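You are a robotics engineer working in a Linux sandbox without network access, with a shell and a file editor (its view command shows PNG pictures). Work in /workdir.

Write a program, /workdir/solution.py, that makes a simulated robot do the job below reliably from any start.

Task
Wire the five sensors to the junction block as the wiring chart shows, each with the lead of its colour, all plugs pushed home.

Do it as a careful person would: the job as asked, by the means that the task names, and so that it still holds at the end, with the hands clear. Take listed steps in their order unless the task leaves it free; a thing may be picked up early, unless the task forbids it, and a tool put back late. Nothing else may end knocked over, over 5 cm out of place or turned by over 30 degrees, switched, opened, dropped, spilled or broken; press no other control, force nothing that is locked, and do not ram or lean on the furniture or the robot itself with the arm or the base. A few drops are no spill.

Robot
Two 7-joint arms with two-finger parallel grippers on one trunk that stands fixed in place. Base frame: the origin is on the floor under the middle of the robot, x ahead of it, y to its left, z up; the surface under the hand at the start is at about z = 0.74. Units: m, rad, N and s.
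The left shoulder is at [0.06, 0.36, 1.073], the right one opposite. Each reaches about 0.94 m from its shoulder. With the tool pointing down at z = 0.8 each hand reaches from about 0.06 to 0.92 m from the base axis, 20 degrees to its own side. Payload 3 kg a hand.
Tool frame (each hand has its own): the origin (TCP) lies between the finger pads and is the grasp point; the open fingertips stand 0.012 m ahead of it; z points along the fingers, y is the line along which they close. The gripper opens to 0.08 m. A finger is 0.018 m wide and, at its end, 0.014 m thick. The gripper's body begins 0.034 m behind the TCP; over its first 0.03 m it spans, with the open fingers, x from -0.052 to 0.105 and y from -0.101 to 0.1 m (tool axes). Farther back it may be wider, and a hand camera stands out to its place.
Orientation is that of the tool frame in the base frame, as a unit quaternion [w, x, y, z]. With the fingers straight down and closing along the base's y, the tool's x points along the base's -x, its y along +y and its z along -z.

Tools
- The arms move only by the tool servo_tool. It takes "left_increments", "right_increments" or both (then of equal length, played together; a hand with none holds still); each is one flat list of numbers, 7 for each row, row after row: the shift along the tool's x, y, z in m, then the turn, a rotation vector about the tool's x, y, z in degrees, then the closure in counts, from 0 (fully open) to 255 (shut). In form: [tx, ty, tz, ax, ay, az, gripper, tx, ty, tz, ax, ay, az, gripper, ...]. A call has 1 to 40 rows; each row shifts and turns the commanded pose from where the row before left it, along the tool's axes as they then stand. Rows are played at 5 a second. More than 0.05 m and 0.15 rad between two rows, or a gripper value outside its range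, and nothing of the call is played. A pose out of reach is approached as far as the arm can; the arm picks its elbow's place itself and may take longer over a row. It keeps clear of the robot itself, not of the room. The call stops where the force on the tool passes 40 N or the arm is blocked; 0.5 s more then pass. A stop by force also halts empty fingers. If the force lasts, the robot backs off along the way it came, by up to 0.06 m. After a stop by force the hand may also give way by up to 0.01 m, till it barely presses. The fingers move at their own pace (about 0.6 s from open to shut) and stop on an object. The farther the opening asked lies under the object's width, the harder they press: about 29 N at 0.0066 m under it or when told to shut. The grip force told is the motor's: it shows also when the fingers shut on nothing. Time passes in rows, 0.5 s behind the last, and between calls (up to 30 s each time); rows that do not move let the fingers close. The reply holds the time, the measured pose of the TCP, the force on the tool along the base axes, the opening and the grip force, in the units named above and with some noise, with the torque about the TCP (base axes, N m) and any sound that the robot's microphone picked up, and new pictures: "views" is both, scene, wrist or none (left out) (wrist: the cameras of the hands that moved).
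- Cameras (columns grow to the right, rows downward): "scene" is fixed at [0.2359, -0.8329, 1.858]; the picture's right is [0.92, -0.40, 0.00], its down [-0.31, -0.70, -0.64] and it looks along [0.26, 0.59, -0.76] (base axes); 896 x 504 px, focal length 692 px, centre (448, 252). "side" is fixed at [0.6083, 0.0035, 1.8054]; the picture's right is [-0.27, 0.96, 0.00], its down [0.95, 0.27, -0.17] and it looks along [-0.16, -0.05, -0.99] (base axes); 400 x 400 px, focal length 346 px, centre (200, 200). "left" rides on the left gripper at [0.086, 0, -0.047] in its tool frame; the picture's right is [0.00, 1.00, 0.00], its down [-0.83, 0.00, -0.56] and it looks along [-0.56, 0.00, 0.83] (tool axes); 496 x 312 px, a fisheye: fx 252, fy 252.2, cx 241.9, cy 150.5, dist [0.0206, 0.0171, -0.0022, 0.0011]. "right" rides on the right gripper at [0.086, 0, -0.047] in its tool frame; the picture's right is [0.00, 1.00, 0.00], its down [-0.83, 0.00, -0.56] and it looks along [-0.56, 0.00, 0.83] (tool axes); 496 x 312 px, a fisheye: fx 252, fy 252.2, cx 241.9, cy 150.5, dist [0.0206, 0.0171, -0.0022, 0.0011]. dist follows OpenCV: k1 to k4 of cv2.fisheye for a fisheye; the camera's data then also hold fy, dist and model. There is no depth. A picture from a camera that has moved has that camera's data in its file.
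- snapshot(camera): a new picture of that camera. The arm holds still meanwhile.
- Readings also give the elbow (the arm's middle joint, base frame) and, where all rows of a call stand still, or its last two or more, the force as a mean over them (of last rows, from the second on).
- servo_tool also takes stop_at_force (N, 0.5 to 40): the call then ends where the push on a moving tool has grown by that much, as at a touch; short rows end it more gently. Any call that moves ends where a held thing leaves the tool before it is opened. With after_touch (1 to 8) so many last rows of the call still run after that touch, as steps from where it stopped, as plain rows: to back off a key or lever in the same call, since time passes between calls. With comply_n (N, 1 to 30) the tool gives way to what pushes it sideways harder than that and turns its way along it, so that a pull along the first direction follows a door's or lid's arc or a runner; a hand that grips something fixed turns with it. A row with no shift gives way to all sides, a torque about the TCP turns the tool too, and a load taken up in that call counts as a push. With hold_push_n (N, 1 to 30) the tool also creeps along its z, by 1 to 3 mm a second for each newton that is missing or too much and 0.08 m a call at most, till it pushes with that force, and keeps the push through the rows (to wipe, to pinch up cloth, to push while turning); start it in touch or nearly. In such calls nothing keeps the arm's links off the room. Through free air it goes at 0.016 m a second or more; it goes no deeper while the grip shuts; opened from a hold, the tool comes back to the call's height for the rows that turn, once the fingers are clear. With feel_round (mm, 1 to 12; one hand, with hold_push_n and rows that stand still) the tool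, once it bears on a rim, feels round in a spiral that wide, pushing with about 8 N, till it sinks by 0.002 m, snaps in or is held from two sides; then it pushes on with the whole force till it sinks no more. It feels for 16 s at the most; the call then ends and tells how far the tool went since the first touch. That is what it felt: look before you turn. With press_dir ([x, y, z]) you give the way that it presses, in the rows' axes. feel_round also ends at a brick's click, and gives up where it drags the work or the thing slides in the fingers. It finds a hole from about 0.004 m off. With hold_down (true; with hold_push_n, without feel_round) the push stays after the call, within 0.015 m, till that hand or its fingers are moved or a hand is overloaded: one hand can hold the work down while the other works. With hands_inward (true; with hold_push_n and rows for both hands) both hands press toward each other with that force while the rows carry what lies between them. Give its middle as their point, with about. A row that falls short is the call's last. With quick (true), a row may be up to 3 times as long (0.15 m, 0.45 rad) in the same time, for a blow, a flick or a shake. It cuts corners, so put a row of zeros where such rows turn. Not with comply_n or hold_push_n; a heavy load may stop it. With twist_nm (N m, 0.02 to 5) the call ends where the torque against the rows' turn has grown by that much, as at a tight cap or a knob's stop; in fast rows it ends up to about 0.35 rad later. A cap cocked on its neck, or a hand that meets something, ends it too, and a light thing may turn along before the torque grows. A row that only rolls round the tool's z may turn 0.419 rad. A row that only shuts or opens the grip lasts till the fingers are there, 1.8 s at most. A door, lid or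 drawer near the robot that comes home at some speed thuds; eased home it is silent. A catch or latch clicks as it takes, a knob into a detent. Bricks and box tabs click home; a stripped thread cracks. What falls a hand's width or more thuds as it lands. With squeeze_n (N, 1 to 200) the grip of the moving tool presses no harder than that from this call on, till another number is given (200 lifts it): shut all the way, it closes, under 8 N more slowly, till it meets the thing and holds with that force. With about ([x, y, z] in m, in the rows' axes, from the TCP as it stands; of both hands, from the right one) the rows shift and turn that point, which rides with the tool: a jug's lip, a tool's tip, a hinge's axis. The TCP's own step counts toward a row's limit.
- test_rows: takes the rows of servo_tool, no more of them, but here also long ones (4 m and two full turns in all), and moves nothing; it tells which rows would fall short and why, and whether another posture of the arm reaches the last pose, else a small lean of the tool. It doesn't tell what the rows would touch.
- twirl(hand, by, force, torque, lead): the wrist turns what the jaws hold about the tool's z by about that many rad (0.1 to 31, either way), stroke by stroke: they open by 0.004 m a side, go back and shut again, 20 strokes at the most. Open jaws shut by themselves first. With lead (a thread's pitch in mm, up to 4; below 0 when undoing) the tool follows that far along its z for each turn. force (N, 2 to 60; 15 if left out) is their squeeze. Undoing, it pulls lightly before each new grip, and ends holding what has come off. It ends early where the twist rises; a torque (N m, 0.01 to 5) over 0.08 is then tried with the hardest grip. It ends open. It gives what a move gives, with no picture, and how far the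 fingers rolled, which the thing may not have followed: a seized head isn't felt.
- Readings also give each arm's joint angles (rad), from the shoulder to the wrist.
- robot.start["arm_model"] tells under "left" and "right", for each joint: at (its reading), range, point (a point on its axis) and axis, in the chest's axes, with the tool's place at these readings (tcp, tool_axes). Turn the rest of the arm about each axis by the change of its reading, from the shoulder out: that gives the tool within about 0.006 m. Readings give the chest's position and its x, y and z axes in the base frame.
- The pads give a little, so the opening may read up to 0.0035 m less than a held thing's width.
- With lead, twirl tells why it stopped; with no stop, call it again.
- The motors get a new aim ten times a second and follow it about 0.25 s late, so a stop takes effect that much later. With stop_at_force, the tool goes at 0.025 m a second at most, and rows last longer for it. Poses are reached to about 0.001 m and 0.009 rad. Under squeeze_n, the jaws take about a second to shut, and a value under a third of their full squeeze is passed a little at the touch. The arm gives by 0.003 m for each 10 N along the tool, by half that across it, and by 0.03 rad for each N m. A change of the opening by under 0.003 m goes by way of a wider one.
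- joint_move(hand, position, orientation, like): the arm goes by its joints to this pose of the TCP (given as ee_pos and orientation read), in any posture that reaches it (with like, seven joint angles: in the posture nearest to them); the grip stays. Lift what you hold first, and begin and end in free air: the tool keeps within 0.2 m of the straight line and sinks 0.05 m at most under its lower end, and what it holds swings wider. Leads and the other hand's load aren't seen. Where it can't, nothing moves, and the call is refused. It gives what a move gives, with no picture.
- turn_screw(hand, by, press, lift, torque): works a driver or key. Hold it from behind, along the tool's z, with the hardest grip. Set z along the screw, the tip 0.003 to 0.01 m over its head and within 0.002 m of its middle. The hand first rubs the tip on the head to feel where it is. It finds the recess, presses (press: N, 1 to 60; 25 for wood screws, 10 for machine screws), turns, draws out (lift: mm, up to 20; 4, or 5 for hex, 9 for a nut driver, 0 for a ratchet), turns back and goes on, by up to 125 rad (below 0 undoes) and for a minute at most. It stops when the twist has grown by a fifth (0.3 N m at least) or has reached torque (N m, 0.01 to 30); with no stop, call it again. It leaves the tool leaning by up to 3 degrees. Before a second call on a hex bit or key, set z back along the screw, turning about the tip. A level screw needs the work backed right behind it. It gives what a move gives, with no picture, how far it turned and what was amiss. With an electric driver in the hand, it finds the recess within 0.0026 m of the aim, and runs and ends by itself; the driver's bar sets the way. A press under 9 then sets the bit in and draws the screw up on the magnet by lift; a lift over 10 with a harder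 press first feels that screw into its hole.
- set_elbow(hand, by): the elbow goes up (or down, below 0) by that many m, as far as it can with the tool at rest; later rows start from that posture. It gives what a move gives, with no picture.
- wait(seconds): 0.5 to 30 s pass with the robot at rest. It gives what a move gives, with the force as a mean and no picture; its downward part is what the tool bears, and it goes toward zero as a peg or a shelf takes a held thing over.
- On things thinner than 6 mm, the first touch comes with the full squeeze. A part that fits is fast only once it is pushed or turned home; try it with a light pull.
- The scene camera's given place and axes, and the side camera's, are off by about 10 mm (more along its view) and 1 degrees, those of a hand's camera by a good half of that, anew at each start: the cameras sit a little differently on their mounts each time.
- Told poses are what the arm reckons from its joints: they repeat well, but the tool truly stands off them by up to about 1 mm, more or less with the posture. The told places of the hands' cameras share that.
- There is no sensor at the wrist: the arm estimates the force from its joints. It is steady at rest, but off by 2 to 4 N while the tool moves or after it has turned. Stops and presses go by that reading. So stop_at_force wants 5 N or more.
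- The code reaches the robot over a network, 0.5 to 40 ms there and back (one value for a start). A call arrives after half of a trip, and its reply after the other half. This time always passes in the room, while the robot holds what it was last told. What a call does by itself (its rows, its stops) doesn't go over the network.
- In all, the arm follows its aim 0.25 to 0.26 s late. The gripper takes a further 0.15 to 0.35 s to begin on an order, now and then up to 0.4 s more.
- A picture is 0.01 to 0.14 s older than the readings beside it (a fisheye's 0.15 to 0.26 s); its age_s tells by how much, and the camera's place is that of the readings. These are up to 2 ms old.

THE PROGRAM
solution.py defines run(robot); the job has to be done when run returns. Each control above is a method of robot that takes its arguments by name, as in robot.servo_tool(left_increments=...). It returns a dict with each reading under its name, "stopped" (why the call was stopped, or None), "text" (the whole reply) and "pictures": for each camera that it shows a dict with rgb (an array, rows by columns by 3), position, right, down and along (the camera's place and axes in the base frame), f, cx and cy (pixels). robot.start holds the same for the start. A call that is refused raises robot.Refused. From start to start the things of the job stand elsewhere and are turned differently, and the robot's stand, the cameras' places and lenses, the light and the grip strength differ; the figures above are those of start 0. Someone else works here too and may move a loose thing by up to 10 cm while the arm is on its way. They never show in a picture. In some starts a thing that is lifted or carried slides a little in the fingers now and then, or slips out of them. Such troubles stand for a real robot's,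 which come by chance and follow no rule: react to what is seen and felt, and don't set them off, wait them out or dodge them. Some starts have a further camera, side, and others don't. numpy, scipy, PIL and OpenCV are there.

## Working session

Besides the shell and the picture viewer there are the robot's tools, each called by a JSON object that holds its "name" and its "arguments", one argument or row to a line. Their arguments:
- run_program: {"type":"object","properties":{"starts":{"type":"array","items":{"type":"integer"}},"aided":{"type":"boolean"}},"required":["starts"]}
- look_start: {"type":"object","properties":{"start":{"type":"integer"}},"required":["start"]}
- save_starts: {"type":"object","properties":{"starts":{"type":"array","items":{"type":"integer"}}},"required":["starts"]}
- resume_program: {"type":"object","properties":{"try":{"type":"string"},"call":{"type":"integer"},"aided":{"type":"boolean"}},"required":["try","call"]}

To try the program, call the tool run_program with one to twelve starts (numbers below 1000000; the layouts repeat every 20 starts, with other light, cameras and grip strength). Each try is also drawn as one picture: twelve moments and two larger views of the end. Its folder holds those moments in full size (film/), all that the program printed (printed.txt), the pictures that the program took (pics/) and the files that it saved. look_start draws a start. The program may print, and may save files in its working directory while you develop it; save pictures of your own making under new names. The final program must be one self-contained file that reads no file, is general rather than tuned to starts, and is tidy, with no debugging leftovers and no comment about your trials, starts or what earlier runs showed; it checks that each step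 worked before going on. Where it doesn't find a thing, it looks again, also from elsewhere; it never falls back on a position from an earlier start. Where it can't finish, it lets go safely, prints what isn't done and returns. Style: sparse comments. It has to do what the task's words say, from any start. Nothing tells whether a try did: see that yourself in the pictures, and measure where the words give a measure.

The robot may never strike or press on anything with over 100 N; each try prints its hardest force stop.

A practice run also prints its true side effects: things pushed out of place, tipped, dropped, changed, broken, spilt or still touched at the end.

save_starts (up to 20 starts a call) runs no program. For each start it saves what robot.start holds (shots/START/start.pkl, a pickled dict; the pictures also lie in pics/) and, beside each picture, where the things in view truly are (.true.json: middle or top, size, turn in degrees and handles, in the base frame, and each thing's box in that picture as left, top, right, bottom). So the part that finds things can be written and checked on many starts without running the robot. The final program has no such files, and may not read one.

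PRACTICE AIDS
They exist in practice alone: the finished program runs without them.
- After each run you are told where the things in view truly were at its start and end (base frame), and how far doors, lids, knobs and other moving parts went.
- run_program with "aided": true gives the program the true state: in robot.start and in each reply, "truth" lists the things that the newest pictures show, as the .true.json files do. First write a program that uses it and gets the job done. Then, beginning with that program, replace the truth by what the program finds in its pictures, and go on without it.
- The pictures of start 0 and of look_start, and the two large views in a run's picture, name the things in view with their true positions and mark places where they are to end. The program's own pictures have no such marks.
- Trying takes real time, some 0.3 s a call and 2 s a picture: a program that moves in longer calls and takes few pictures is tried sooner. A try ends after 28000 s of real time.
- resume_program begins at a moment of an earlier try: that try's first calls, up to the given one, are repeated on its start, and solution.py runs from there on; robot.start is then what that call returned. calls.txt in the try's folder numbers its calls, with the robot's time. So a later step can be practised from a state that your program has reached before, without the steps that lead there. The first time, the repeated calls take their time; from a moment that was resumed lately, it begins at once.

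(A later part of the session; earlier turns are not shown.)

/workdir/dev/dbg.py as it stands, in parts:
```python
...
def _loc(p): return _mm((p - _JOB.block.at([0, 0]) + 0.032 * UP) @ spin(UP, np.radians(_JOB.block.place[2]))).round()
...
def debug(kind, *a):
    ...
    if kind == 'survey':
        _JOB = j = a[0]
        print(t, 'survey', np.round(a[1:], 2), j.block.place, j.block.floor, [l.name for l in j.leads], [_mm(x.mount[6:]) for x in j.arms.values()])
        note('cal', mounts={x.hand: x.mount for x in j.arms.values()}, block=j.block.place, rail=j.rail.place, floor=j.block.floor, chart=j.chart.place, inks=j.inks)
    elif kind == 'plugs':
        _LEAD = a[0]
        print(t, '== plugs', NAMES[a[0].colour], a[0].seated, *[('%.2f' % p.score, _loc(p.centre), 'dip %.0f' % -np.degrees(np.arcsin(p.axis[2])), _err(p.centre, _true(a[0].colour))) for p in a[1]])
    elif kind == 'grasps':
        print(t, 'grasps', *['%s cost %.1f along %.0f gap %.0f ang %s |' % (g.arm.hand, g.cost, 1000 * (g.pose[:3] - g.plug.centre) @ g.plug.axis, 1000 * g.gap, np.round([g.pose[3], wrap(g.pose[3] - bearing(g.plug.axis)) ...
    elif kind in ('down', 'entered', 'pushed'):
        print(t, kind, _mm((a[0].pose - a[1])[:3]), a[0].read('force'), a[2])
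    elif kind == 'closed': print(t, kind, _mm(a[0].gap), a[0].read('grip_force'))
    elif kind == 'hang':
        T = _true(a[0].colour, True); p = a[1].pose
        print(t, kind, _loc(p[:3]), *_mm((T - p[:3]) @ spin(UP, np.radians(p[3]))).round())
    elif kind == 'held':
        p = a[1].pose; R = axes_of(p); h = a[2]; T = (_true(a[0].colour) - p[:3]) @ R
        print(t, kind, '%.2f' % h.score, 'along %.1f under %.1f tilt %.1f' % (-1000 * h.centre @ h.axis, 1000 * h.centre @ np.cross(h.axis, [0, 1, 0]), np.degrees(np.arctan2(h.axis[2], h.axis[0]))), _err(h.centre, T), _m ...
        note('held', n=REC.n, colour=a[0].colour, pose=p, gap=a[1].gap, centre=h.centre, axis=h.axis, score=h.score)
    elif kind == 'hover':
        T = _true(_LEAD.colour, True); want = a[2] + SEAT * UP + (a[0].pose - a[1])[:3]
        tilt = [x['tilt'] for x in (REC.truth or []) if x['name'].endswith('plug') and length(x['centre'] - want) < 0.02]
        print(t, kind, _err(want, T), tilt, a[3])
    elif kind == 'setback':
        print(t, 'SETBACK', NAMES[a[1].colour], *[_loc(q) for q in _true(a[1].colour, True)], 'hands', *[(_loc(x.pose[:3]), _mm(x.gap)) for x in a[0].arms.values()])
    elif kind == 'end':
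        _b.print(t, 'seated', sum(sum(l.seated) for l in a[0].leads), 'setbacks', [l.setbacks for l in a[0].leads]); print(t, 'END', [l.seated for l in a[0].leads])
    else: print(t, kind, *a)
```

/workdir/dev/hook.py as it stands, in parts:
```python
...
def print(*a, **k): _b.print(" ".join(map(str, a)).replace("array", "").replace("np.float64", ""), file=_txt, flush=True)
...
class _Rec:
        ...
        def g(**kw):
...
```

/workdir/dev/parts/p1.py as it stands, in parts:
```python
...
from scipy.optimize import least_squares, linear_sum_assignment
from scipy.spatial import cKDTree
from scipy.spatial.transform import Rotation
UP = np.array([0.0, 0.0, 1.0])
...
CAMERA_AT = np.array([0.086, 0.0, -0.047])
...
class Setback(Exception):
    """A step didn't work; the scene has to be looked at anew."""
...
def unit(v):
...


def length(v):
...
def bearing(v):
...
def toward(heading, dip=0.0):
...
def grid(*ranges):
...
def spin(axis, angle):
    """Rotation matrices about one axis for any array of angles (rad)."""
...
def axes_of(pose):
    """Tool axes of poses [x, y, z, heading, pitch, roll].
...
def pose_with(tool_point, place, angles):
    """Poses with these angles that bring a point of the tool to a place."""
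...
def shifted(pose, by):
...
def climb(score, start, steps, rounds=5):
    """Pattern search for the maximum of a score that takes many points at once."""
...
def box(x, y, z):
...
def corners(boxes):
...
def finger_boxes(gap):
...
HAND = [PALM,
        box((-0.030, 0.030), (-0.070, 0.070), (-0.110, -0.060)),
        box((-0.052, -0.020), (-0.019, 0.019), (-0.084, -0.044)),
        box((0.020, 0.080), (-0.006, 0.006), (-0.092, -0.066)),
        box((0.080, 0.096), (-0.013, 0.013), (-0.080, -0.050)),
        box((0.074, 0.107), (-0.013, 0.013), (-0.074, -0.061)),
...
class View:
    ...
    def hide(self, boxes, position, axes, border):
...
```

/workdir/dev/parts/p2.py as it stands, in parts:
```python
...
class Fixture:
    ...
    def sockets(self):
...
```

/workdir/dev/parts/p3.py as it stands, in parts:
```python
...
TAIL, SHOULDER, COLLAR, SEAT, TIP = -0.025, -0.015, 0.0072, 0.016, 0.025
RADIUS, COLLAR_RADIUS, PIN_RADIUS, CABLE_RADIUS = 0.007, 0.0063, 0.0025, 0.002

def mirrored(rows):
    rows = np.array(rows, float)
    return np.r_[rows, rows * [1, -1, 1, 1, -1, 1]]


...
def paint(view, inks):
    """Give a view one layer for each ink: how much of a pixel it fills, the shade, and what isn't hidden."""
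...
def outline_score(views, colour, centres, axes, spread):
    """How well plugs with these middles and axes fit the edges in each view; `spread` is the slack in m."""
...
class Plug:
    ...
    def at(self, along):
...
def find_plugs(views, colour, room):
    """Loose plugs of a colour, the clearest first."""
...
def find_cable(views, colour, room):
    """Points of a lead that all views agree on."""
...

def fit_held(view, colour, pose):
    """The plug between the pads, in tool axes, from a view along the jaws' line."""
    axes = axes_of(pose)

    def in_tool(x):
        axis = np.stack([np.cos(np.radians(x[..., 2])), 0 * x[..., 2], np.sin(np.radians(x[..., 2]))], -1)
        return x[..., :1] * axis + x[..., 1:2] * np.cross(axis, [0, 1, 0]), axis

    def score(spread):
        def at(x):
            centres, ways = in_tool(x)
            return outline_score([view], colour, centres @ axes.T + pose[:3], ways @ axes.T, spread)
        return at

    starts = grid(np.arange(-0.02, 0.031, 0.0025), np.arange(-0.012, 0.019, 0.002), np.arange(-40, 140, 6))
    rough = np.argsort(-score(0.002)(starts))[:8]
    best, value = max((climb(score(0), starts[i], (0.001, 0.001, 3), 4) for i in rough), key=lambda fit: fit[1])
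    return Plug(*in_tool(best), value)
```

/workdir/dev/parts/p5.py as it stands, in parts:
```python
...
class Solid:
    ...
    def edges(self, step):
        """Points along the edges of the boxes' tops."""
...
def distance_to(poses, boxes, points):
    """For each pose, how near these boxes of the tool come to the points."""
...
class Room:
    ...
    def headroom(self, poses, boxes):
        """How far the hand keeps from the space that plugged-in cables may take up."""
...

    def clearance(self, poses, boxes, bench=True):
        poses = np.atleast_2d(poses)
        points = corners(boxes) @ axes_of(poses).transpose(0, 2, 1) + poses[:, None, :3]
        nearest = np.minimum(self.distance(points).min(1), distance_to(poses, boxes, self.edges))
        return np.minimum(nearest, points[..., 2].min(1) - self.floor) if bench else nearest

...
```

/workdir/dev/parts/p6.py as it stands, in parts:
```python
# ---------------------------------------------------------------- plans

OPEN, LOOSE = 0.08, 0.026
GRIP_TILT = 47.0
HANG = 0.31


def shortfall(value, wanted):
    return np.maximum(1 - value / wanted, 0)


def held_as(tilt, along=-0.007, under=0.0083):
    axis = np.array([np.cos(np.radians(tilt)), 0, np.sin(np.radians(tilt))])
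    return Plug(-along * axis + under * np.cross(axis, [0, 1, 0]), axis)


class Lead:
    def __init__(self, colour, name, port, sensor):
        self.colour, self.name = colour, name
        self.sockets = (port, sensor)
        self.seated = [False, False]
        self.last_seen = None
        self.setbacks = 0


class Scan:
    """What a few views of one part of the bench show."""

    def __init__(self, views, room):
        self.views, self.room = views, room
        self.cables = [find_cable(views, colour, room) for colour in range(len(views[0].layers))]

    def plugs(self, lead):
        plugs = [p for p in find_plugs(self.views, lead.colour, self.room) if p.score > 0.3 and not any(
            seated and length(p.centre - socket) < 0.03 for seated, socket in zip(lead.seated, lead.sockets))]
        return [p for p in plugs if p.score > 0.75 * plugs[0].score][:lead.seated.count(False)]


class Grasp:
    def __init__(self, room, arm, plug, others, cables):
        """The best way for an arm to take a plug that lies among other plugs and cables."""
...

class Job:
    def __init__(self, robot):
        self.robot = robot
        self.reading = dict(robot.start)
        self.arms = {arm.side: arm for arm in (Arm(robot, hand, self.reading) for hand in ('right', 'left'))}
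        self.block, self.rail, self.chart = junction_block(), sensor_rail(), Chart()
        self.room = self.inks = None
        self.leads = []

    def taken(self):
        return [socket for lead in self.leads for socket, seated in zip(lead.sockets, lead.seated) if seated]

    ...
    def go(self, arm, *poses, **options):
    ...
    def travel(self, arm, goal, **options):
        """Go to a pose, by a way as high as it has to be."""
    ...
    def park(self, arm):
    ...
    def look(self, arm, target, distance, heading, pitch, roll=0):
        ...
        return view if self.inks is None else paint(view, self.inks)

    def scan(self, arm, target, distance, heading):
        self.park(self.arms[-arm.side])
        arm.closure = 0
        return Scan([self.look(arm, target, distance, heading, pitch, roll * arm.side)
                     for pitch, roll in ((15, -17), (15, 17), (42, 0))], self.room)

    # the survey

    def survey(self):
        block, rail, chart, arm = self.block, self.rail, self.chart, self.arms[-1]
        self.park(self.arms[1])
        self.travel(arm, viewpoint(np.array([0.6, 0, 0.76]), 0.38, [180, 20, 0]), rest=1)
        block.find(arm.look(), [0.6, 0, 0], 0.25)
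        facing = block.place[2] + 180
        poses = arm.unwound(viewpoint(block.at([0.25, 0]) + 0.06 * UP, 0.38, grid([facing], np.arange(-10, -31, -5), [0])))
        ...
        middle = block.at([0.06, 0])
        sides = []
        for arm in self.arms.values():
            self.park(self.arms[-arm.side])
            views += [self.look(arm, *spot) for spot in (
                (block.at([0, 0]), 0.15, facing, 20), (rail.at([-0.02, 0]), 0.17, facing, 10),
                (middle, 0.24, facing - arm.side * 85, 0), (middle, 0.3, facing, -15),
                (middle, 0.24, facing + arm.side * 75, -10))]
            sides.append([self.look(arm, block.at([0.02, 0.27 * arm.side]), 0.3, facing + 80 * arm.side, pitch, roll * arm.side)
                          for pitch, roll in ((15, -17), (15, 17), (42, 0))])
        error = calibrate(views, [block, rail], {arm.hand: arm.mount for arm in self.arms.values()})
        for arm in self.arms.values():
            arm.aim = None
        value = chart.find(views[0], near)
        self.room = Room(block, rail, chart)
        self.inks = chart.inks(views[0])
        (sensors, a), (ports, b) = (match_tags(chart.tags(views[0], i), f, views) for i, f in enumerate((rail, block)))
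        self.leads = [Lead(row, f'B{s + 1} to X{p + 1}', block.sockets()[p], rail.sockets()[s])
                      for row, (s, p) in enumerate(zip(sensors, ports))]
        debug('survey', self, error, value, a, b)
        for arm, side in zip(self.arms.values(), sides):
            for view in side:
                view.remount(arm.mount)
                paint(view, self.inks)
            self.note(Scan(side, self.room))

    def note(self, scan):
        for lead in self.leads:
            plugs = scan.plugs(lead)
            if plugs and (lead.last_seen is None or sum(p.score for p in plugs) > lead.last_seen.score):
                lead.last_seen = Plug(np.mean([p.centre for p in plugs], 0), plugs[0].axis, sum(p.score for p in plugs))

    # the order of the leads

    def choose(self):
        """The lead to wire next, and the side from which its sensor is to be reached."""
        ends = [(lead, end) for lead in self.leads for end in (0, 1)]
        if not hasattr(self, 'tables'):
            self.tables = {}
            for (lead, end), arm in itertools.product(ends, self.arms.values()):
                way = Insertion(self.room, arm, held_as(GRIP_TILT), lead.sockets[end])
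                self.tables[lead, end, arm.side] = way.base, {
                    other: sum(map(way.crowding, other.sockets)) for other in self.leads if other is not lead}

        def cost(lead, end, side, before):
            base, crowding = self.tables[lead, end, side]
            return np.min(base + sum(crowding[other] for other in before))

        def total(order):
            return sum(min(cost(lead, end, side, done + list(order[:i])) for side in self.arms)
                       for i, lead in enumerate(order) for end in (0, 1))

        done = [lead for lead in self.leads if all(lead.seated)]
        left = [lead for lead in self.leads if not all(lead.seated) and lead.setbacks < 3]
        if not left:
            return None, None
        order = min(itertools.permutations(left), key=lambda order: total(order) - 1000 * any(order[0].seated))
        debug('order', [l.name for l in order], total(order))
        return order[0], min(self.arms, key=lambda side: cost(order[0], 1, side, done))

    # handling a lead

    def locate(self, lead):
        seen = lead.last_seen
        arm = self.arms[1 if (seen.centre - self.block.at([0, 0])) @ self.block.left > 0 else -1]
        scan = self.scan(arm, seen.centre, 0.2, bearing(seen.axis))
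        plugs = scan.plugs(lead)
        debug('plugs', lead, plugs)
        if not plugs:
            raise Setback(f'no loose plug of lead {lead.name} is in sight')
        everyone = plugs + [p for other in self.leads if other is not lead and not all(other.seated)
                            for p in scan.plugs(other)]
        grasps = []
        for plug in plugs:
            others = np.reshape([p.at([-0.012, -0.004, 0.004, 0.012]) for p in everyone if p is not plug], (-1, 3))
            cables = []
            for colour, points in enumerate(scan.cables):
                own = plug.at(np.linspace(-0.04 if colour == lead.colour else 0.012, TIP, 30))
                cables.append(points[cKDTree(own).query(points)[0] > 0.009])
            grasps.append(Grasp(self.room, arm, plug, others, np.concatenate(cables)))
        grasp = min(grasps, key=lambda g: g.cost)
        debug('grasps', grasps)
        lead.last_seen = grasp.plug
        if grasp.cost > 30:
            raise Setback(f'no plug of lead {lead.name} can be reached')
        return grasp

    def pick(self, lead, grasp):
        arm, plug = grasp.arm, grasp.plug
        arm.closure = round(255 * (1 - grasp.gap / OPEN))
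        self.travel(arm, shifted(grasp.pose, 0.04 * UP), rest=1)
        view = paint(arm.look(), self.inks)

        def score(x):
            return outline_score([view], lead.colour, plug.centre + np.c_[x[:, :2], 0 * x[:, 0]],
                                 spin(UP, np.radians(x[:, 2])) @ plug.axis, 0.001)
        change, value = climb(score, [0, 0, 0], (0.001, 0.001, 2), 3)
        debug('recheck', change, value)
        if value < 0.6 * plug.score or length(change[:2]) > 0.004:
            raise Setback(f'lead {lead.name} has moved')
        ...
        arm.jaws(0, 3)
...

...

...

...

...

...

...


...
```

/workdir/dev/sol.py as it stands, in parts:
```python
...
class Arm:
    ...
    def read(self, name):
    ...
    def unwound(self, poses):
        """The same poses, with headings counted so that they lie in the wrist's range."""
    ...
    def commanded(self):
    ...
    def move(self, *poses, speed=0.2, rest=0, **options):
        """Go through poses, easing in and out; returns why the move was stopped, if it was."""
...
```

View /workdir/v/a.png

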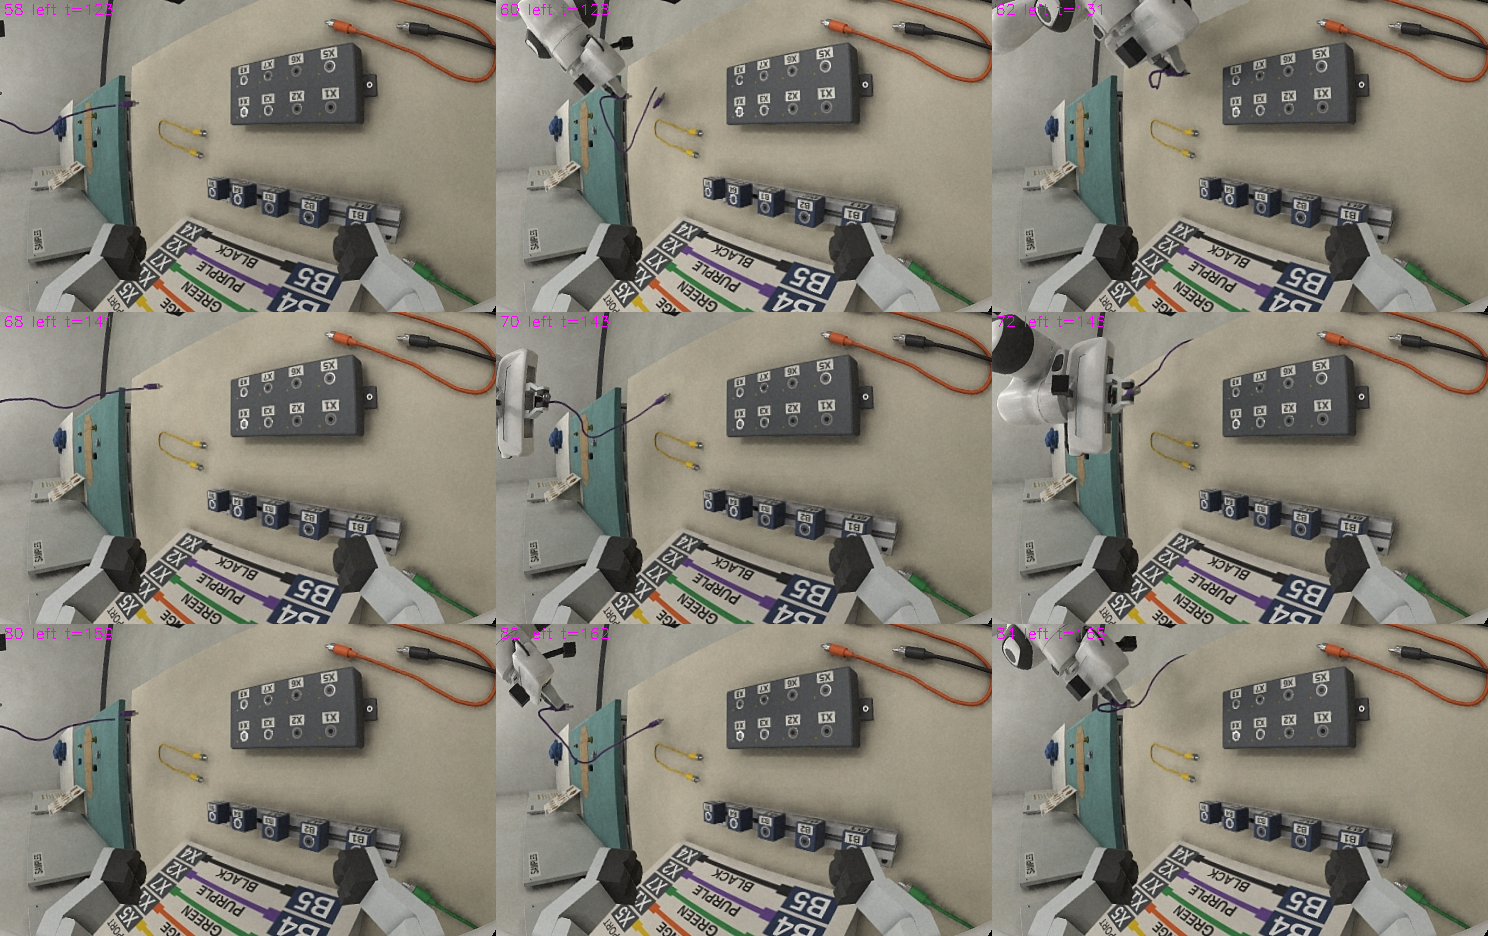

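```bash
cd /workdir/dev
python3 - <<'E'
s=open('parts/p6.py').read()
a=s.index('class Job:')
head='''# ---------------------------------------------------------------- plans

OPEN, LOOSE = 0.08, 0.026
GRIP_TILT = 47.0
DETOUR, HOPELESS = 8.0, 40.0


def shortfall(value, wanted):
    return np.maximum(1 - value / wanted, 0)


def held_as(tilt, along=-0.007, under=0.0083):
    axis = np.array([np.cos(np.radians(tilt)), 0, np.sin(np.radians(tilt))])
    return Plug(-along * axis + under * np.cross(axis, [0, 1, 0]), axis)


def lowest(angles, boxes):
    return (axes_of(angles)[..., 2, :] @ corners(boxes).T).min(-1)


class Lead:
    def __init__(self, colour, name, port, sensor):
        self.colour, self.name = colour, name
        self.sockets = (port, sensor)
        self.seated = [False, False]
        self.plugs, self.cable = [], np.zeros((0, 3))
        self.tries = 0

    def taken(self):
        return list(itertools.compress(self.sockets, self.seated))

    def seen_in(self, views, room):
        """Its loose plugs, and the points of its cable, as far as these views show them."""
        plugs = [plug for plug in find_plugs(views, self.colour, room) if plug.score > 0.3 and all(
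            length(plug.centre - socket - SEAT * UP) > 0.012 for socket in self.taken())] if not all(self.seated) else []
        plugs = [plug for plug in plugs if plug.score > 0.7 * plugs[0].score][:self.seated.count(False)]
        return plugs, find_cable(views, self.colour, room)


class Grasp:
    """A way to take hold. `held` is the plug or the piece of cable, which then is `slack` from a loose end."""

    def __init__(self, arm, pose, gap, cost, held, slack, ready):
        self.arm, self.pose, self.gap, self.cost = arm, pose, gap, cost
        self.held, self.slack, self.ready = held, slack, ready


class Clutter:
    """What lies and stands round the thing to be picked up."""

    def __init__(self, room, plugs, cables):
        self.room, self.cables = room, cables
        self.plugs = np.reshape([plug.at([-0.016, -0.008, 0.002, 0.012]) for plug in plugs], (-1, 3))

    def poses(self, places, headings, pitches):
        poses = np.c_[places, headings, pitches, 0 * pitches]
        poses[:, 2] = np.maximum(poses[:, 2] + 0.007, self.room.floor + 0.0003 - lowest(poses, finger_boxes(0)))
        return poses

    def cost(self, poses, gap, own):
        """The cost of going down to these poses and closing on nothing but the points `own`."""
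        fingers = finger_boxes(gap)
        jaws = fingers + [box((-0.009, 0.009), (-gap / 2, gap / 2), (-0.008, 0.012))]
        cables = self.cables[cKDTree(own).query(self.cables)[0] > 0.0001]
        return (15 * shortfall(self.room.clearance(poses, HAND), 0.006) ** 2
                + 15 * shortfall(self.room.clearance(poses, fingers, bench=False) + 0.001, 0.002) ** 2
                + 6 * shortfall(distance_to(poses, HAND + jaws, self.plugs) - RADIUS, 0.003)
                + 4 * shortfall(np.maximum(distance_to(poses, jaws, cables), 0) - CABLE_RADIUS, 0.003) ** 2)


def plug_grasps(clutter, plug, own, socket, handicaps):
    """For each arm, its best grasp of a plug; it is `ready` if the plug can go into the socket so."""
    room, dip = clutter.room, -np.degrees(np.arcsin(plug.axis[2]))
    pitches = np.clip(np.array([52, GRIP_TILT, 41, 35, 29, 0]) - dip, -45, GRIP_TILT)
    leans = np.r_[grid([0], np.unique(np.r_[pitches, 0, -20])), grid([180], (30, 0, -20))]
    alongs = (-0.007, -0.011, -0.003, 0.001, 0.006)
    turn, pitch, skew, along = np.array([(*lean, *rest) for lean in leans for rest in grid((0, -15, 15), alongs)]).T
    poses = clutter.poses(plug.at(along), bearing(plug.axis) + turn + skew, pitch)
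    tilt = np.where(turn == 0, pitch + dip, 0)
    spare = socket[2] + SEAT - along + lowest(np.c_[0 * tilt, tilt - 90, 0 * tilt], HAND) - room.floor
    ready = (spare > 0.008) & (tilt < 65) & (along < 0.005)
    merit = 6 * shortfall(spare, 0.024) ** 2 + ((along + 0.007) / 0.005) ** 2 + np.abs(tilt - GRIP_TILT) / 15
    grasps = []
    for gap, penalty in ((0.03, np.abs(skew) / 10), (0.021, 0.7 + np.abs(skew))):
        hindrance = clutter.cost(poses, gap, own) + penalty
        for arm, handicap in handicaps.items():
            ease = room.ease(arm, arm.unwound(poses[::len(alongs)])).repeat(len(alongs))
            direct = np.where(ready, merit + handicap, np.inf)
            cost = hindrance + 12 * shortfall(ease, 0.2) ** 2 + np.minimum(direct, DETOUR + 100 * np.abs(along + 0.003))
            best = np.argmin(cost)
            grasps.append(Grasp(arm, arm.unwound(poses[best]), gap, cost[best], plug, 0, direct[best] < DETOUR + 1))
    return grasps


def cable_grasps(clutter, lead, arms):
    """Grasps of the cable: at the bend of a loose lead, or toward the loose end of one that is plugged in."""
    ends = [plug.at(TAIL) for plug in lead.plugs] or [socket + 0.05 * UP for socket in lead.taken()]
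    points, reach = trace(lead.cable, ends)
    if not lead.taken():
        slack, penalty = np.maximum(reach, CABLE_LENGTH - reach), np.abs(reach - min(reach.max(initial=0), CABLE_LENGTH / 2))
    elif lead.plugs:
        slack = penalty = reach
    else:
        penalty = reach.max(initial=0) - reach
        slack = penalty + 0.06
    grasps = []
    for i in np.flatnonzero((penalty < 0.11) & (reach > 0.012)):
        near = lead.cable[length(lead.cable - points[i]) < 0.011]
        piece = Plug(near.mean(0), np.linalg.svd(near - near.mean(0))[2][0])
        about = length(points - points[i]) < 0.025
        piece.axis *= -1 if (points[about] - points[i]) @ piece.axis @ (slack[about] - slack[i]) > 0 else 1
        own = lead.cable[cKDTree(piece.at(np.linspace(-0.016, 0.016, 9))).query(lead.cable)[0] < 0.008]
        turn, pitch = grid((0, 180), (0, 30, -20)).T
        poses = clutter.poses(piece.at(0 * turn) - 0.002 * UP, bearing(piece.axis) + turn, pitch)
        hindrance = clutter.cost(poses, 0.018, own) + 100 * penalty[i] + 8 * piece.axis[2] ** 2 + np.abs(pitch) / 30
        grasps += [Grasp(arm, arm.unwound(pose), 0.018, DETOUR + cost, piece, slack[i] - TAIL, False)
                   for arm in arms for pose, cost in zip(poses, hindrance)]
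    for arm in arms if grasps else ():
        its = [grasp for grasp in grasps if grasp.arm is arm]
        for grasp, ease in zip(its, clutter.room.ease(arm, np.array([grasp.pose for grasp in its]))):
            grasp.cost += 12 * shortfall(ease, 0.2) ** 2
    return grasps


class Insertion:
    """The headings with which an arm can stand a held plug in a socket, and what each costs."""
    TURNS = np.arange(-110, 111, 5.0)

    def __init__(self, room, arm, held, socket, end):
        pitch = np.degrees(np.arctan2(held.axis[2], held.axis[0])) - 90
        angles = grid(self.TURNS + room.heading + 180, [pitch], [0])
        self.poses = arm.unwound(pose_with(held.centre, socket + SEAT * UP, angles))
        # At a sensor the hand leans to the side, away from the cables that run to the block.
        self.base = (10 * shortfall(room.ease(arm, self.poses), 0.3) ** 2
                     + 20 * shortfall(room.clearance(self.poses, HAND), 0.012) ** 2
                     + 20 * shortfall(room.card_clearance(self.poses, HAND), 0.025) ** 2
                     + 30 * shortfall(room.clearance(self.poses, finger_boxes(0.014)), 0.001)
                     + ((self.TURNS + (10, 65)[end] * arm.side) / 50) ** 2)

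    def crowding(self, socket):
        """The cost that a plug in another socket adds to each heading."""
        boxes = HAND + finger_boxes(LOOSE)
        plug = distance_to(self.poses, boxes, socket + np.outer([0.015, 0.03, 0.035], UP)) - RADIUS
        cable = [distance_to(self.poses, boxes, socket[None] + height * UP) for height in (0.05, 0.065, 0.08)]
        return 20 * shortfall(plug, 0.005) ** 2 + np.array([1.5, 0.7, 0.3]) @ shortfall(np.array(cable), 0.015)


# ---------------------------------------------------------------- the job

'''
job=s[a:s.index('    def note(self, scan):')]
job=job.replace("return [socket for lead in self.leads for socket, seated in zip(lead.sockets, lead.seated) if seated]","return [socket for lead in self.leads for socket in lead.taken()]")
i=job.index('    def scan('); k=job.index('    # the survey')
job=job[:i]+'''    def side_of(self, point):
        return 1 if (point - self.block.at([0, 0])) @ self.block.left > 0 else -1

    def scan(self, target, distance):
        arm = self.arms[self.side_of(target)]
        self.park(self.arms[-arm.side])
        arm.closure = 0
        return [self.look(arm, target, distance, self.room.heading + 180 + 60 * arm.side, pitch, roll * arm.side)
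                for pitch, roll in ((15, -17), (15, 17), (42, 0))]

'''+job[k:]
job=job.replace('''            sides.append([self.look(arm, block.at([0.02, 0.27 * arm.side]), 0.3, facing + 80 * arm.side, pitch, roll * arm.side)
                          for pitch, roll in ((15, -17), (15, 17), (42, 0))])
''','''            sides.append(self.scan(block.at([0.02, 0.25 * arm.side]), 0.3))
''').replace("            self.note(Scan(side, self.room))\n","""            for lead in self.leads:
                plugs, cable = lead.seen_in(side, self.room)
                if sum(plug.score for plug in plugs) > sum(plug.score for plug in lead.plugs):
                    lead.plugs, lead.cable = plugs, cable
""")
tail='''    # the order of the leads

    def insertion_cost(self, lead, end, arm, before):
        if (lead, end, arm) not in self.tables:
            way = Insertion(self.room, arm, held_as(GRIP_TILT), lead.sockets[end], end)
            self.tables[lead, end, arm] = way.base, {other: sum(map(way.crowding, other.sockets)) for other in self.leads}
        base, crowding = self.tables[lead, end, arm]
        return np.min(base + sum(crowding[other] for other in before if other is not lead))

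    def choose(self):
        """The lead to go on with: the first of the order that leaves the hand the most room."""
        def total(order):
            return sum(min(self.insertion_cost(lead, end, arm, done + list(order[:i])) for arm in self.arms.values())
                       for i, lead in enumerate(order) for end in (0, 1))

        done = [lead for lead in self.leads if all(lead.seated)]
        left = [lead for lead in self.leads if not all(lead.seated) and lead.tries < 8]
        if not left:
            return None
        order = min(itertools.permutations(left), key=lambda order: total(order) - 1000 * any(order[0].seated))
        debug('order', [l.name[:2] for l in order], '%.1f' % total(order))
        return order[0]

    # handling a lead

    def locate(self, lead):
        """Look where the lead was, then farther afield; notes what lies round it too."""
        block = self.block
        was = np.mean([plug.centre for plug in lead.plugs], 0) if lead.plugs else block.at([0, 0])
        side = self.side_of(was)
        places = [(was, 0.24)] + [(block.at([0.02, y * side]), 0.3) for y in (0.25, 0.01, -0.25)]
        best = (-1, None, None)
        for target, distance in places:
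            for _ in range(2):
                views = self.scan(target, distance)
                plugs, cable = lead.seen_in(views, self.room)
                middle = np.mean([plug.centre for plug in plugs], 0) if plugs else target
                if length((middle - target)[:2]) < 0.09:
                    break
                target, distance = middle, 0.22
            best = max(best, (1000 * sum(plug.score for plug in plugs) + 0.1 * len(cable), views, (plugs, cable)), key=lambda b: b[0])
            if plugs:
                break
        _, views, (lead.plugs, lead.cable) = best
        debug('plugs', lead, lead.plugs)
        around = [other.seen_in(views, self.room) if other is not lead else (lead.plugs, lead.cable) for other in self.leads]
        for other, (plugs, cable) in zip(self.leads, around):
            if len(plugs) == other.seated.count(False):
                other.plugs, other.cable = plugs, cable
        return [plug for plugs, _ in around for plug in plugs], np.concatenate([cable for _, cable in around])

    def plan_grasp(self, lead, end):
        plugs, cables = self.locate(lead)
        plugs += [Plug(socket + SEAT * UP, -UP) for socket in self.taken()]
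        wired = [other for other in self.leads if any(other.seated)]
        costs = {arm: self.insertion_cost(lead, end, arm, wired) for arm in self.arms.values()}
        handicaps = {arm: cost - min(costs.values()) for arm, cost in costs.items()}
        grasps = []
        for plug in lead.plugs:
            own = np.r_[lead.cable[cKDTree(plug.at(np.linspace(-0.04, TIP, 30))).query(lead.cable)[0] < 0.011],
                        cables[cKDTree(plug.at(np.linspace(0.012, TIP, 8))).query(cables)[0] < 0.008], [plug.centre]]
            clutter = Clutter(self.room, [other for other in plugs if other is not plug], cables)
            grasps += plug_grasps(clutter, plug, own, lead.sockets[end], handicaps)
        for grasp in grasps:
            grasp.cost += 5 * (not grasp.ready and not lead.taken())
        if min((grasp.cost for grasp in grasps), default=np.inf) > DETOUR:
            grasps += cable_grasps(Clutter(self.room, plugs, cables), lead, self.arms.values())
        grasps.sort(key=lambda grasp: grasp.cost)
        debug('grasps', grasps[:1] + [g for g in grasps if g.ready][:1])
        if not grasps or grasps[0].cost > HOPELESS:
            raise Setback(f'lead {lead.name} is out of sight or out of reach')
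        return grasps[0]

    def pick(self, lead, grasp):
        arm, held, pose = grasp.arm, grasp.held, grasp.pose
        self.park(self.arms[-arm.side])
        arm.closure = round(255 * (1 - grasp.gap / OPEN))
        self.travel(arm, shifted(pose, 0.04 * UP), rest=1)
        if not grasp.slack:
            view = paint(arm.look(), self.inks)

            def score(x):
                return outline_score([view], lead.colour, held.centre + np.c_[x[:, :2], 0 * x[:, 0]],
                                     spin(UP, np.radians(x[:, 2])) @ held.axis, 0.001)
            change, value = climb(score, [0, 0, 0], (0.001, 0.001, 2), 3)
            debug('recheck', change, '%.2f' % value)
            if value < 0.6 * held.score or length(change[:2]) > 0.004:
                raise Setback(f'lead {lead.name} has moved')
            pose = pose + [change[0], change[1], 0, change[2], 0, 0]
        self.go(arm, shifted(pose, 0.018 * UP))
        stop = arm.move(pose, speed=0.015, stop_at_force=7)
        if stop:
            debug('down', arm, pose, stop)
        if stop and arm.pose[2] > pose[2] + 0.003:
            raise Setback('the hand met something on its way down')
        arm.jaws(0, 3)
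        debug('closed', arm)
        self.check_hold(grasp)
        self.go(arm, shifted(arm.commanded(), 0.04 * UP), speed=0.08)

    def check_hold(self, grasp):
        low, high = (0.0008, 0.006) if grasp.slack else (0.0105, 0.0145)
        if not low < grasp.arm.gap < high:
            raise Setback(f'the {grasp.arm.hand} hand has lost its hold')

    def set_aside(self, lead, grasp, side):
        """Lay what the hand holds where there is the most room to take a plug."""
        arm, room, block = grasp.arm, self.room, self.block
        others = np.concatenate([other.cable for other in self.leads if other is not lead] + [[room.edges[0]]])
        flip = 180 * round((grasp.pose[3] - bearing(grasp.held.axis)) / 180)
        if lead.taken():
            turns = np.arange(50, 111, 5.0)
            outward = room.heading + np.r_[turns, -turns]
            axes = toward(outward)
            plugs = lead.taken()[0] + 0.26 * axes
            spots, headings, widths = plugs - min(grasp.slack, 0.08) * axes, outward + flip, (-0.02, 0, 0.02)
            penalty = 3 * shortfall(np.abs((plugs - block.at([0, 0])) @ block.left), 0.3)
        else:
            x, y, turns = grid(np.arange(-0.08, 0.17, 0.02), (0.2, 0.24, 0.28, 0.32), (-15, 0, 15)).T
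            plugs, axes = block.at(np.c_[x, y * side]), toward(room.heading - 90 * side + turns)
            bend = grasp.slack > 0
            spots, headings, widths = plugs - 0.19 * bend * axes, bearing(axes) + flip, (-0.045, -0.02, 0.02, 0.045)
            if bend:
                headings = room.heading + 180 + turns
            penalty = 10 * np.abs(y - 0.24) + np.abs(turns) / 30 + 5 * np.abs(x)
        area = plugs[:, None] + grid((0.03, 0, -0.04, -0.08), widths) @ np.stack([axes, np.cross(UP, axes)], 1)
        area[..., 2] = room.floor + RADIUS
        pitch = 0 if grasp.slack else np.clip(grasp.pose[4] - np.cos(np.radians(flip)) * np.degrees(np.arcsin(grasp.held.axis[2])), -25, GRIP_TILT)
        poses = np.c_[spots, headings, np.tile([pitch, 0], (len(spots), 1))]
        poses[:, 2] = room.floor + 0.003 - lowest(poses, finger_boxes(0))
        poses = arm.unwound(poses)
        cost = (penalty + 8 * shortfall(cKDTree(others).query(area)[0], 0.04).mean(1)
                + 8 * shortfall(room.distance(area), 0.03).max(1) + 12 * shortfall(room.ease(arm, poses), 0.2) ** 2
                + 20 * shortfall(room.clearance(poses, HAND, bench=False), 0.03)
                + 60 * np.maximum((block.at([-0.07, 0]) - area) @ block.ahead, 0).max(1)
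                + 4 * length(poses[:, :2] - grasp.pose[:2]) + np.abs(poses[:, 3] - grasp.pose[3]) / 200)
        best = np.argmin(cost)
        pose, start = poses[best], arm.commanded()
        dangling = max(grasp.slack - 0.04, 0)
        over = shifted(pose, 0.6 * min(dangling, 0.16) * axes[best] + (dangling + 0.06) * UP)
        crossing = self.side_of(start[:3]) != self.side_of(pose[:3]) or self.room.headroom(start[None], HAND)[0] < 0
        level = max(over[2] + 0.09 * crossing, start[2])
        debug('aside', pose, cost[best], level)
        self.go(arm, *(shifted(p, (level - p[2]) * UP) for p in (start, over)), over, speed=0.12)
        self.check_hold(grasp)
        lead.plugs = [Plug(plugs[best], axes[best])]
        self.go(arm, shifted(pose, 0.02 * UP), speed=0.08)
        arm.move(pose, speed=0.02, stop_at_force=6)
        self.let_go(arm)

    def let_go(self, arm):
        arm.jaws(LOOSE, 2)
        arm.move(shifted(arm.commanded(), 0.06 * UP - 0.03 * axes_of(arm.pose)[:, 2]), speed=0.08)

    def inspect(self, lead, grasp):
        """Show the held plug to the other hand's camera; returns it in tool axes."""
        arm = grasp.arm
        other, facing = self.arms[-arm.side], self.room.heading + 180
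        spot = self.block.at([-0.075, 0.08 * self.side_of(grasp.pose[:3])]) + 0.12 * UP
        start = arm.commanded()
        self.go(arm, shifted(start, max(spot[2] - 0.03 - start[2], 0) * UP), arm.unwound(np.r_[spot, facing, -10, 30 * arm.side]), speed=0.12)
        self.check_hold(grasp)
        self.go(other, other.unwound(pose_with(CAMERA_AT, spot - 0.19 * toward(self.room.heading + 90 * arm.side, 38),
                                     [facing, 18, 45 * other.side])), rest=1)
        self.check_hold(grasp)
        view, pose = paint(other.look(), self.inks), arm.pose
        view.hide(finger_boxes(arm.gap), pose[:3], axes_of(pose), 3)
        held = fit_held(view, lead.colour, pose)
        debug('held', lead, arm, held)
        self.park(other)
        return held

    def insert(self, grasp, held, socket, end):
        arm = grasp.arm
        way = Insertion(self.room, arm, held, socket, end)
        cost = way.base + sum(map(way.crowding, self.taken()))
        home = way.poses[np.argmin(cost)]
        debug('insertion', home[3:], '%.1f' % cost.min())
        if cost.min() > HOPELESS:
            return False
        back = -axes_of(home)[:, 2]
        away = shifted(home, 0.08 * back + 0.05 * UP)
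        self.go(arm, away, shifted(home, 0.03 * UP), speed=0.12)
        self.check_hold(grasp)
        stop = arm.move(shifted(home, 0.013 * UP), speed=0.025, stop_at_force=8)
        debug('hover', arm, home, socket, stop)
        stop = stop or arm.move(shifted(home, 0.003 * UP), speed=0.008, stop_at_force=10)
        debug('entered', arm, home, stop)
        snapped = False
        if arm.pose[2] < home[2] + 0.0075:
            for depth in (0.004, 0.007, 0.010):
                stop = arm.move(shifted(home, -depth * UP), speed=0.008, stop_at_force=25)
                snapped = 'snap' in self.reading['text']
                debug('pushed', arm, home, stop)
                if snapped or stop:
                    break
        if not snapped:
            self.go(arm, shifted(home, 0.03 * UP), away, speed=0.08)
            return False
        self.go(arm, np.r_[home[:2], arm.pose[2], home[3:]], speed=0.03)
        arm.jaws(LOOSE, 2)
        self.go(arm, shifted(home, 0.05 * back + 0.003 * UP), away, speed=0.08)
        return True

    def advance(self, lead):
        """Get one plug of a lead into its socket, or else the lead to a better place."""
        end = lead.seated.index(False)
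        grasp = self.plan_grasp(lead, end)
        self.pick(lead, grasp)
        socket = lead.sockets[end]
        for _ in range(2 * grasp.ready):
            if self.insert(grasp, self.inspect(lead, grasp), socket, end):
                lead.seated[end] = True
                trail = np.mean([plug.centre for plug in lead.plugs], 0) - socket
                lead.plugs = [Plug(socket + trail * min(1, 0.22 / length(trail)), unit(trail))]
                return
        self.set_aside(lead, grasp, self.side_of(grasp.pose[:3]))

    def work(self):
        self.survey()
        while lead := self.choose():
            lead.tries += 1
            try:
                self.advance(lead)
            except Setback as why:
                print(why)
                debug('setback', self, lead)
                for arm in self.arms.values():
                    if arm.closure and arm.pose[2] < 1:
                        self.let_go(arm)
        debug('end', self)
        for arm in self.arms.values():
            self.park(arm)


def run(robot):
    Job(robot).work()
'''
job=job.replace("        self.leads = []\n","        self.leads, self.tables = [], {}\n")
open('parts/p6.py','w').write(head)
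open('parts/p7.py','w').write(job+tail)
s=open('parts/p3.py').read()
s=s.replace('def fit_held','''def trace(cable, ends):
    """Points about a centimetre apart on a cable, and how far along it each is from the nearest end."""
    points = []
    for point in cable:
        if not points or length(np.subtract(points, point)).min() > 0.008:
            points.append(point)
    ends = ends or points[:1]
    if not points:
        return cable, np.zeros(0)
    nodes = np.array(ends + points)
    steps = length(nodes[:, None] - nodes)
    weights = np.where(steps < 0.05, steps * np.maximum(steps / 0.018, 1) ** 4, 0)
    cost, before, _ = dijkstra(weights, indices=range(len(ends)), min_only=True, return_predecessors=True)
    reach = np.zeros(len(nodes))
    for node in np.argsort(cost):
        reach[node] = reach[before[node]] + steps[node, before[node]] if before[node] >= 0 else 0
    return nodes[reach > 0], reach[reach > 0]


def fit_held''').replace("\n\n\ndef mirrored","\nCABLE_LENGTH = 0.355\n\n\ndef mirrored")
open('parts/p3.py','w').write(s)
s=open('parts/p1.py').read()
s=s.replace("from scipy.spatial import cKD","from scipy.sparse.csgraph import dijkstra\nfrom scipy.spatial import cKD")
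open('parts/p1.py','w').write(s)
s=open('parts/p5.py').read()
s=s.replace('''    def clearance(self''','''    def card_clearance(self, poses, boxes):
        points = corners(boxes) @ axes_of(poses).transpose(0, 2, 1) + poses[:, None, :3]
        return np.minimum(self.card.distance(points).min(1), distance_to(poses, boxes, self.card.edges(0.012)))

    def clearance(self''')
open('parts/p5.py','w').write(s)
s=open('dbg.py').read()
s=s.replace("g.plug","g.held").replace("'%s cost %.1f along","'%s %s cost %.1f along").replace("(g.arm.hand, g.cost","(g.arm.hand, 'ready' if g.ready else 'CABLE %.2f' % g.slack if g.slack else 'MOVE', g.cost")
s=s.replace("    elif kind == 'end':\n","    elif kind == 'aside': print(t, kind, _loc(a[0][:3]), a[0][3:].round(), '%.1f level %.2f' % (a[1], a[2] - 0.74))\n    elif kind == 'end':\n        j = a[0]; j.park(j.arms[1]); j.arms[-1].closure = 0; j.look(j.arms[-1], j.block.at([0.05, 0]), 0.3, 180, 10)\n")
open('dbg.py','w').write(s)
E
python3 build.py hook.py dbg.py
```

```text
(no output)
```

{"name": "run_program", "arguments": {
  "starts": [0,1],
  "aided": true
}}

```text
start 0: the program crashed; ended at 982 s after 478 calls; force stops 0; side effects: none; picture: runs/011_start0/film.png
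truly, at the start (base frame, m): yellow lead middle [0.555, -0.387, 0.743]; yellow plug middle [0.563, -0.273, 0.747], turned 161.0 degrees; yellow plug middle [0.609, -0.286, 0.747], turned -14.0 degrees; orange lead middle [0.451, 0.145, 0.743]; orange plug middle [0.38, 0.063, 0.747], turned 156.0 degrees; orange plug middle [0.422, 0.03, 0.747], turned 151.0 degrees; green lead middle [0.785, 0.236, 0.743]; green plug middle [0.719, 0.142, 0.747], turned 153.0 degrees; green plug middle [0.763, 0.123, 0.747], turned 143.0 degrees; purple lead middle [0.385, -0.298, 0.743]; purple plug middle [0.424, -0.191, 0.747], turned 145.0 degrees; purple plug middle [0.465, -0.216, 0.747], turned -30.0 degrees; black lead middle [0.45, 0.242, 0.745]; black plug middle [0.386, 0.146, 0.747], turned 159.0 degrees; black plug middle [0.441, 0.127, 0.747], turned 172.0 degrees; wiring chart middle [0.848, -0.131, 0.873], turned -88.0 degrees
truly, at the end (base frame, m): yellow lead middle [0.438, -0.068, 0.801]; yellow plug middle [0.51, -0.2, 0.751], turned -113.0 degrees; yellow plug middle [0.483, 0.022, 0.787], turned 56.0 degrees; orange lead middle [0.605, -0.046, 0.851]; orange plug middle [0.662, 0.009, 0.813], turned -171.0 degrees; orange plug middle [0.532, 0.022, 0.787], turned 97.0 degrees; green lead middle [0.513, -0.137, 0.818]; green plug middle [0.482, -0.074, 0.787], turned 164.0 degrees; green plug middle [0.528, -0.188, 0.749], turned -89.0 degrees; purple lead middle [0.578, -0.122, 0.84]; purple plug middle [0.532, -0.026, 0.788], turned -8.0 degrees; purple plug middle [0.662, -0.11, 0.814], turned -75.0 degrees; black lead middle [0.63, -0.139, 0.82]; black plug middle [0.532, -0.122, 0.787], turned 160.0 degrees; black plug middle [0.662, -0.17,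 0.814], turned 30.0 degrees; wiring chart middle [0.848, -0.131, 0.873], turned -88.0 degrees
Traceback (most recent call last):
  File "solution.py", line 1346, in run
    _run(REC)
    ~~~~^^^^^
  File "solution.py", line 1316, in run
    Job(robot).work()
    ~~~~~~~~~~~~~~~^^
  File "solution.py", line 1310, in work
    debug('end', self)
    ~~~~~^^^^^^^^^^^^^
  File "solution.py", line 1384, in debug
    j = a[0]; j.park(j.arms[1]); j.arms[-1].closure = 0; j.look(j.arms[-1], j.block.at([0.05, 0]), 0.3, 180, 10)
                                                         ~~~~~~^^^^^^^^^^^^^^^^^^^^^^^^^^^^^^^^^^^^^^^^^^^^^^^^^
  File "solution.py", line 1023, in look
    self.travel(arm, poses[np.argmin(cost)], rest=1)
    ~~~~~~~~~~~^^^^^^^^^^^^^^^^^^^^^^^^^^^^^^^^^^^^^
  File "solution.py", line 1011, in travel
    self.go(arm, *way, goal, **options)
    ~~~~~~~^^^^^^^^^^^^^^^^^^^^^^^^^^^^
  File "solution.py", line 995, in go
    raise Setback(f'a move of the {arm.hand} arm ended early: {stop}')
<run_path>.Setback: a move of the right arm ended early: the arm fell short

start 1: the program crashed; ended at 572 s after 313 calls; force stops 0; side effects: none; picture: runs/011_start1/film.png
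truly, at the start (base frame, m): yellow lead middle [0.635, -0.322, 0.744]; yellow plug middle [0.666, -0.212, 0.747], turned -27.0 degrees; yellow plug middle [0.709, -0.235, 0.747], turned -30.0 degrees; orange lead middle [0.552, 0.188, 0.743]; orange plug middle [0.489, 0.095, 0.747], turned -14.0 degrees; orange plug middle [0.534, 0.075, 0.747], turned -20.0 degrees; green lead middle [0.772, 0.322, 0.743]; green plug middle [0.724, 0.218, 0.747], turned 164.0 degrees; green plug middle [0.771, 0.207, 0.747], turned 154.0 degrees; purple lead middle [0.627, -0.348, 0.746]; purple plug middle [0.54, -0.27, 0.748], turned 3.0 degrees; purple plug middle [0.583, -0.245, 0.747], turned 25.0 degrees; black lead middle [0.51, 0.279, 0.744]; black plug middle [0.488, 0.165, 0.747], turned -179.0 degrees; black plug middle [0.556, 0.172, 0.747], turned -124.0 degrees; wiring chart middle [0.94, -0.129, 0.873], turned -98.0 degrees
truly, at the end (base frame, m): yellow lead middle [0.741, -0.024, 0.783]; yellow plug middle [0.669, -0.102, 0.75], turned 121.0 degrees; yellow plug middle [0.703, -0.115, 0.749], turned 151.0 degrees; orange lead middle [0.555, 0.186, 0.743]; orange plug middle [0.489, 0.095, 0.747], turned 158.0 degrees; orange plug middle [0.538, 0.071, 0.747], turned 128.0 degrees; green lead middle [0.619, -0.177, 0.776]; green plug middle [0.76, -0.266, 0.747], turned -114.0 degrees; green plug middle [0.582, -0.074, 0.787], turned 171.0 degrees; purple lead middle [0.741, -0.026, 0.836]; purple plug middle [0.761, -0.11, 0.814], turned -30.0 degrees; purple plug middle [0.633, -0.026, 0.788], turned 11.0 degrees; black lead middle [0.727, -0.143, 0.833]; black plug middle [0.633, -0.122, 0.788], turned 167.0 degrees; black plug middle [0.762, -0.17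, 0.813], turned 52.0 degrees; wiring chart middle [0.94, -0.129, 0.873], turned -98.0 degrees
Traceback (most recent call last):
  File "solution.py", line 1346, in run
    _run(REC)
    ~~~~^^^^^
  File "solution.py", line 1316, in run
    Job(robot).work()
    ~~~~~~~~~~~~~~~^^
  File "solution.py", line 1310, in work
    debug('end', self)
    ~~~~~^^^^^^^^^^^^^
  File "solution.py", line 1384, in debug
    j = a[0]; j.park(j.arms[1]); j.arms[-1].closure = 0; j.look(j.arms[-1], j.block.at([0.05, 0]), 0.3, 180, 10)
                                                         ~~~~~~^^^^^^^^^^^^^^^^^^^^^^^^^^^^^^^^^^^^^^^^^^^^^^^^^
  File "solution.py", line 1023, in look
    self.travel(arm, poses[np.argmin(cost)], rest=1)
    ~~~~~~~~~~~^^^^^^^^^^^^^^^^^^^^^^^^^^^^^^^^^^^^^
  File "solution.py", line 1011, in travel
    self.go(arm, *way, goal, **options)
    ~~~~~~~^^^^^^^^^^^^^^^^^^^^^^^^^^^^
  File "solution.py", line 995, in go
    raise Setback(f'a move of the {arm.hand} arm ended early: {stop}')
<run_path>.Setback: a move of the right arm ended early: the arm fell short
```

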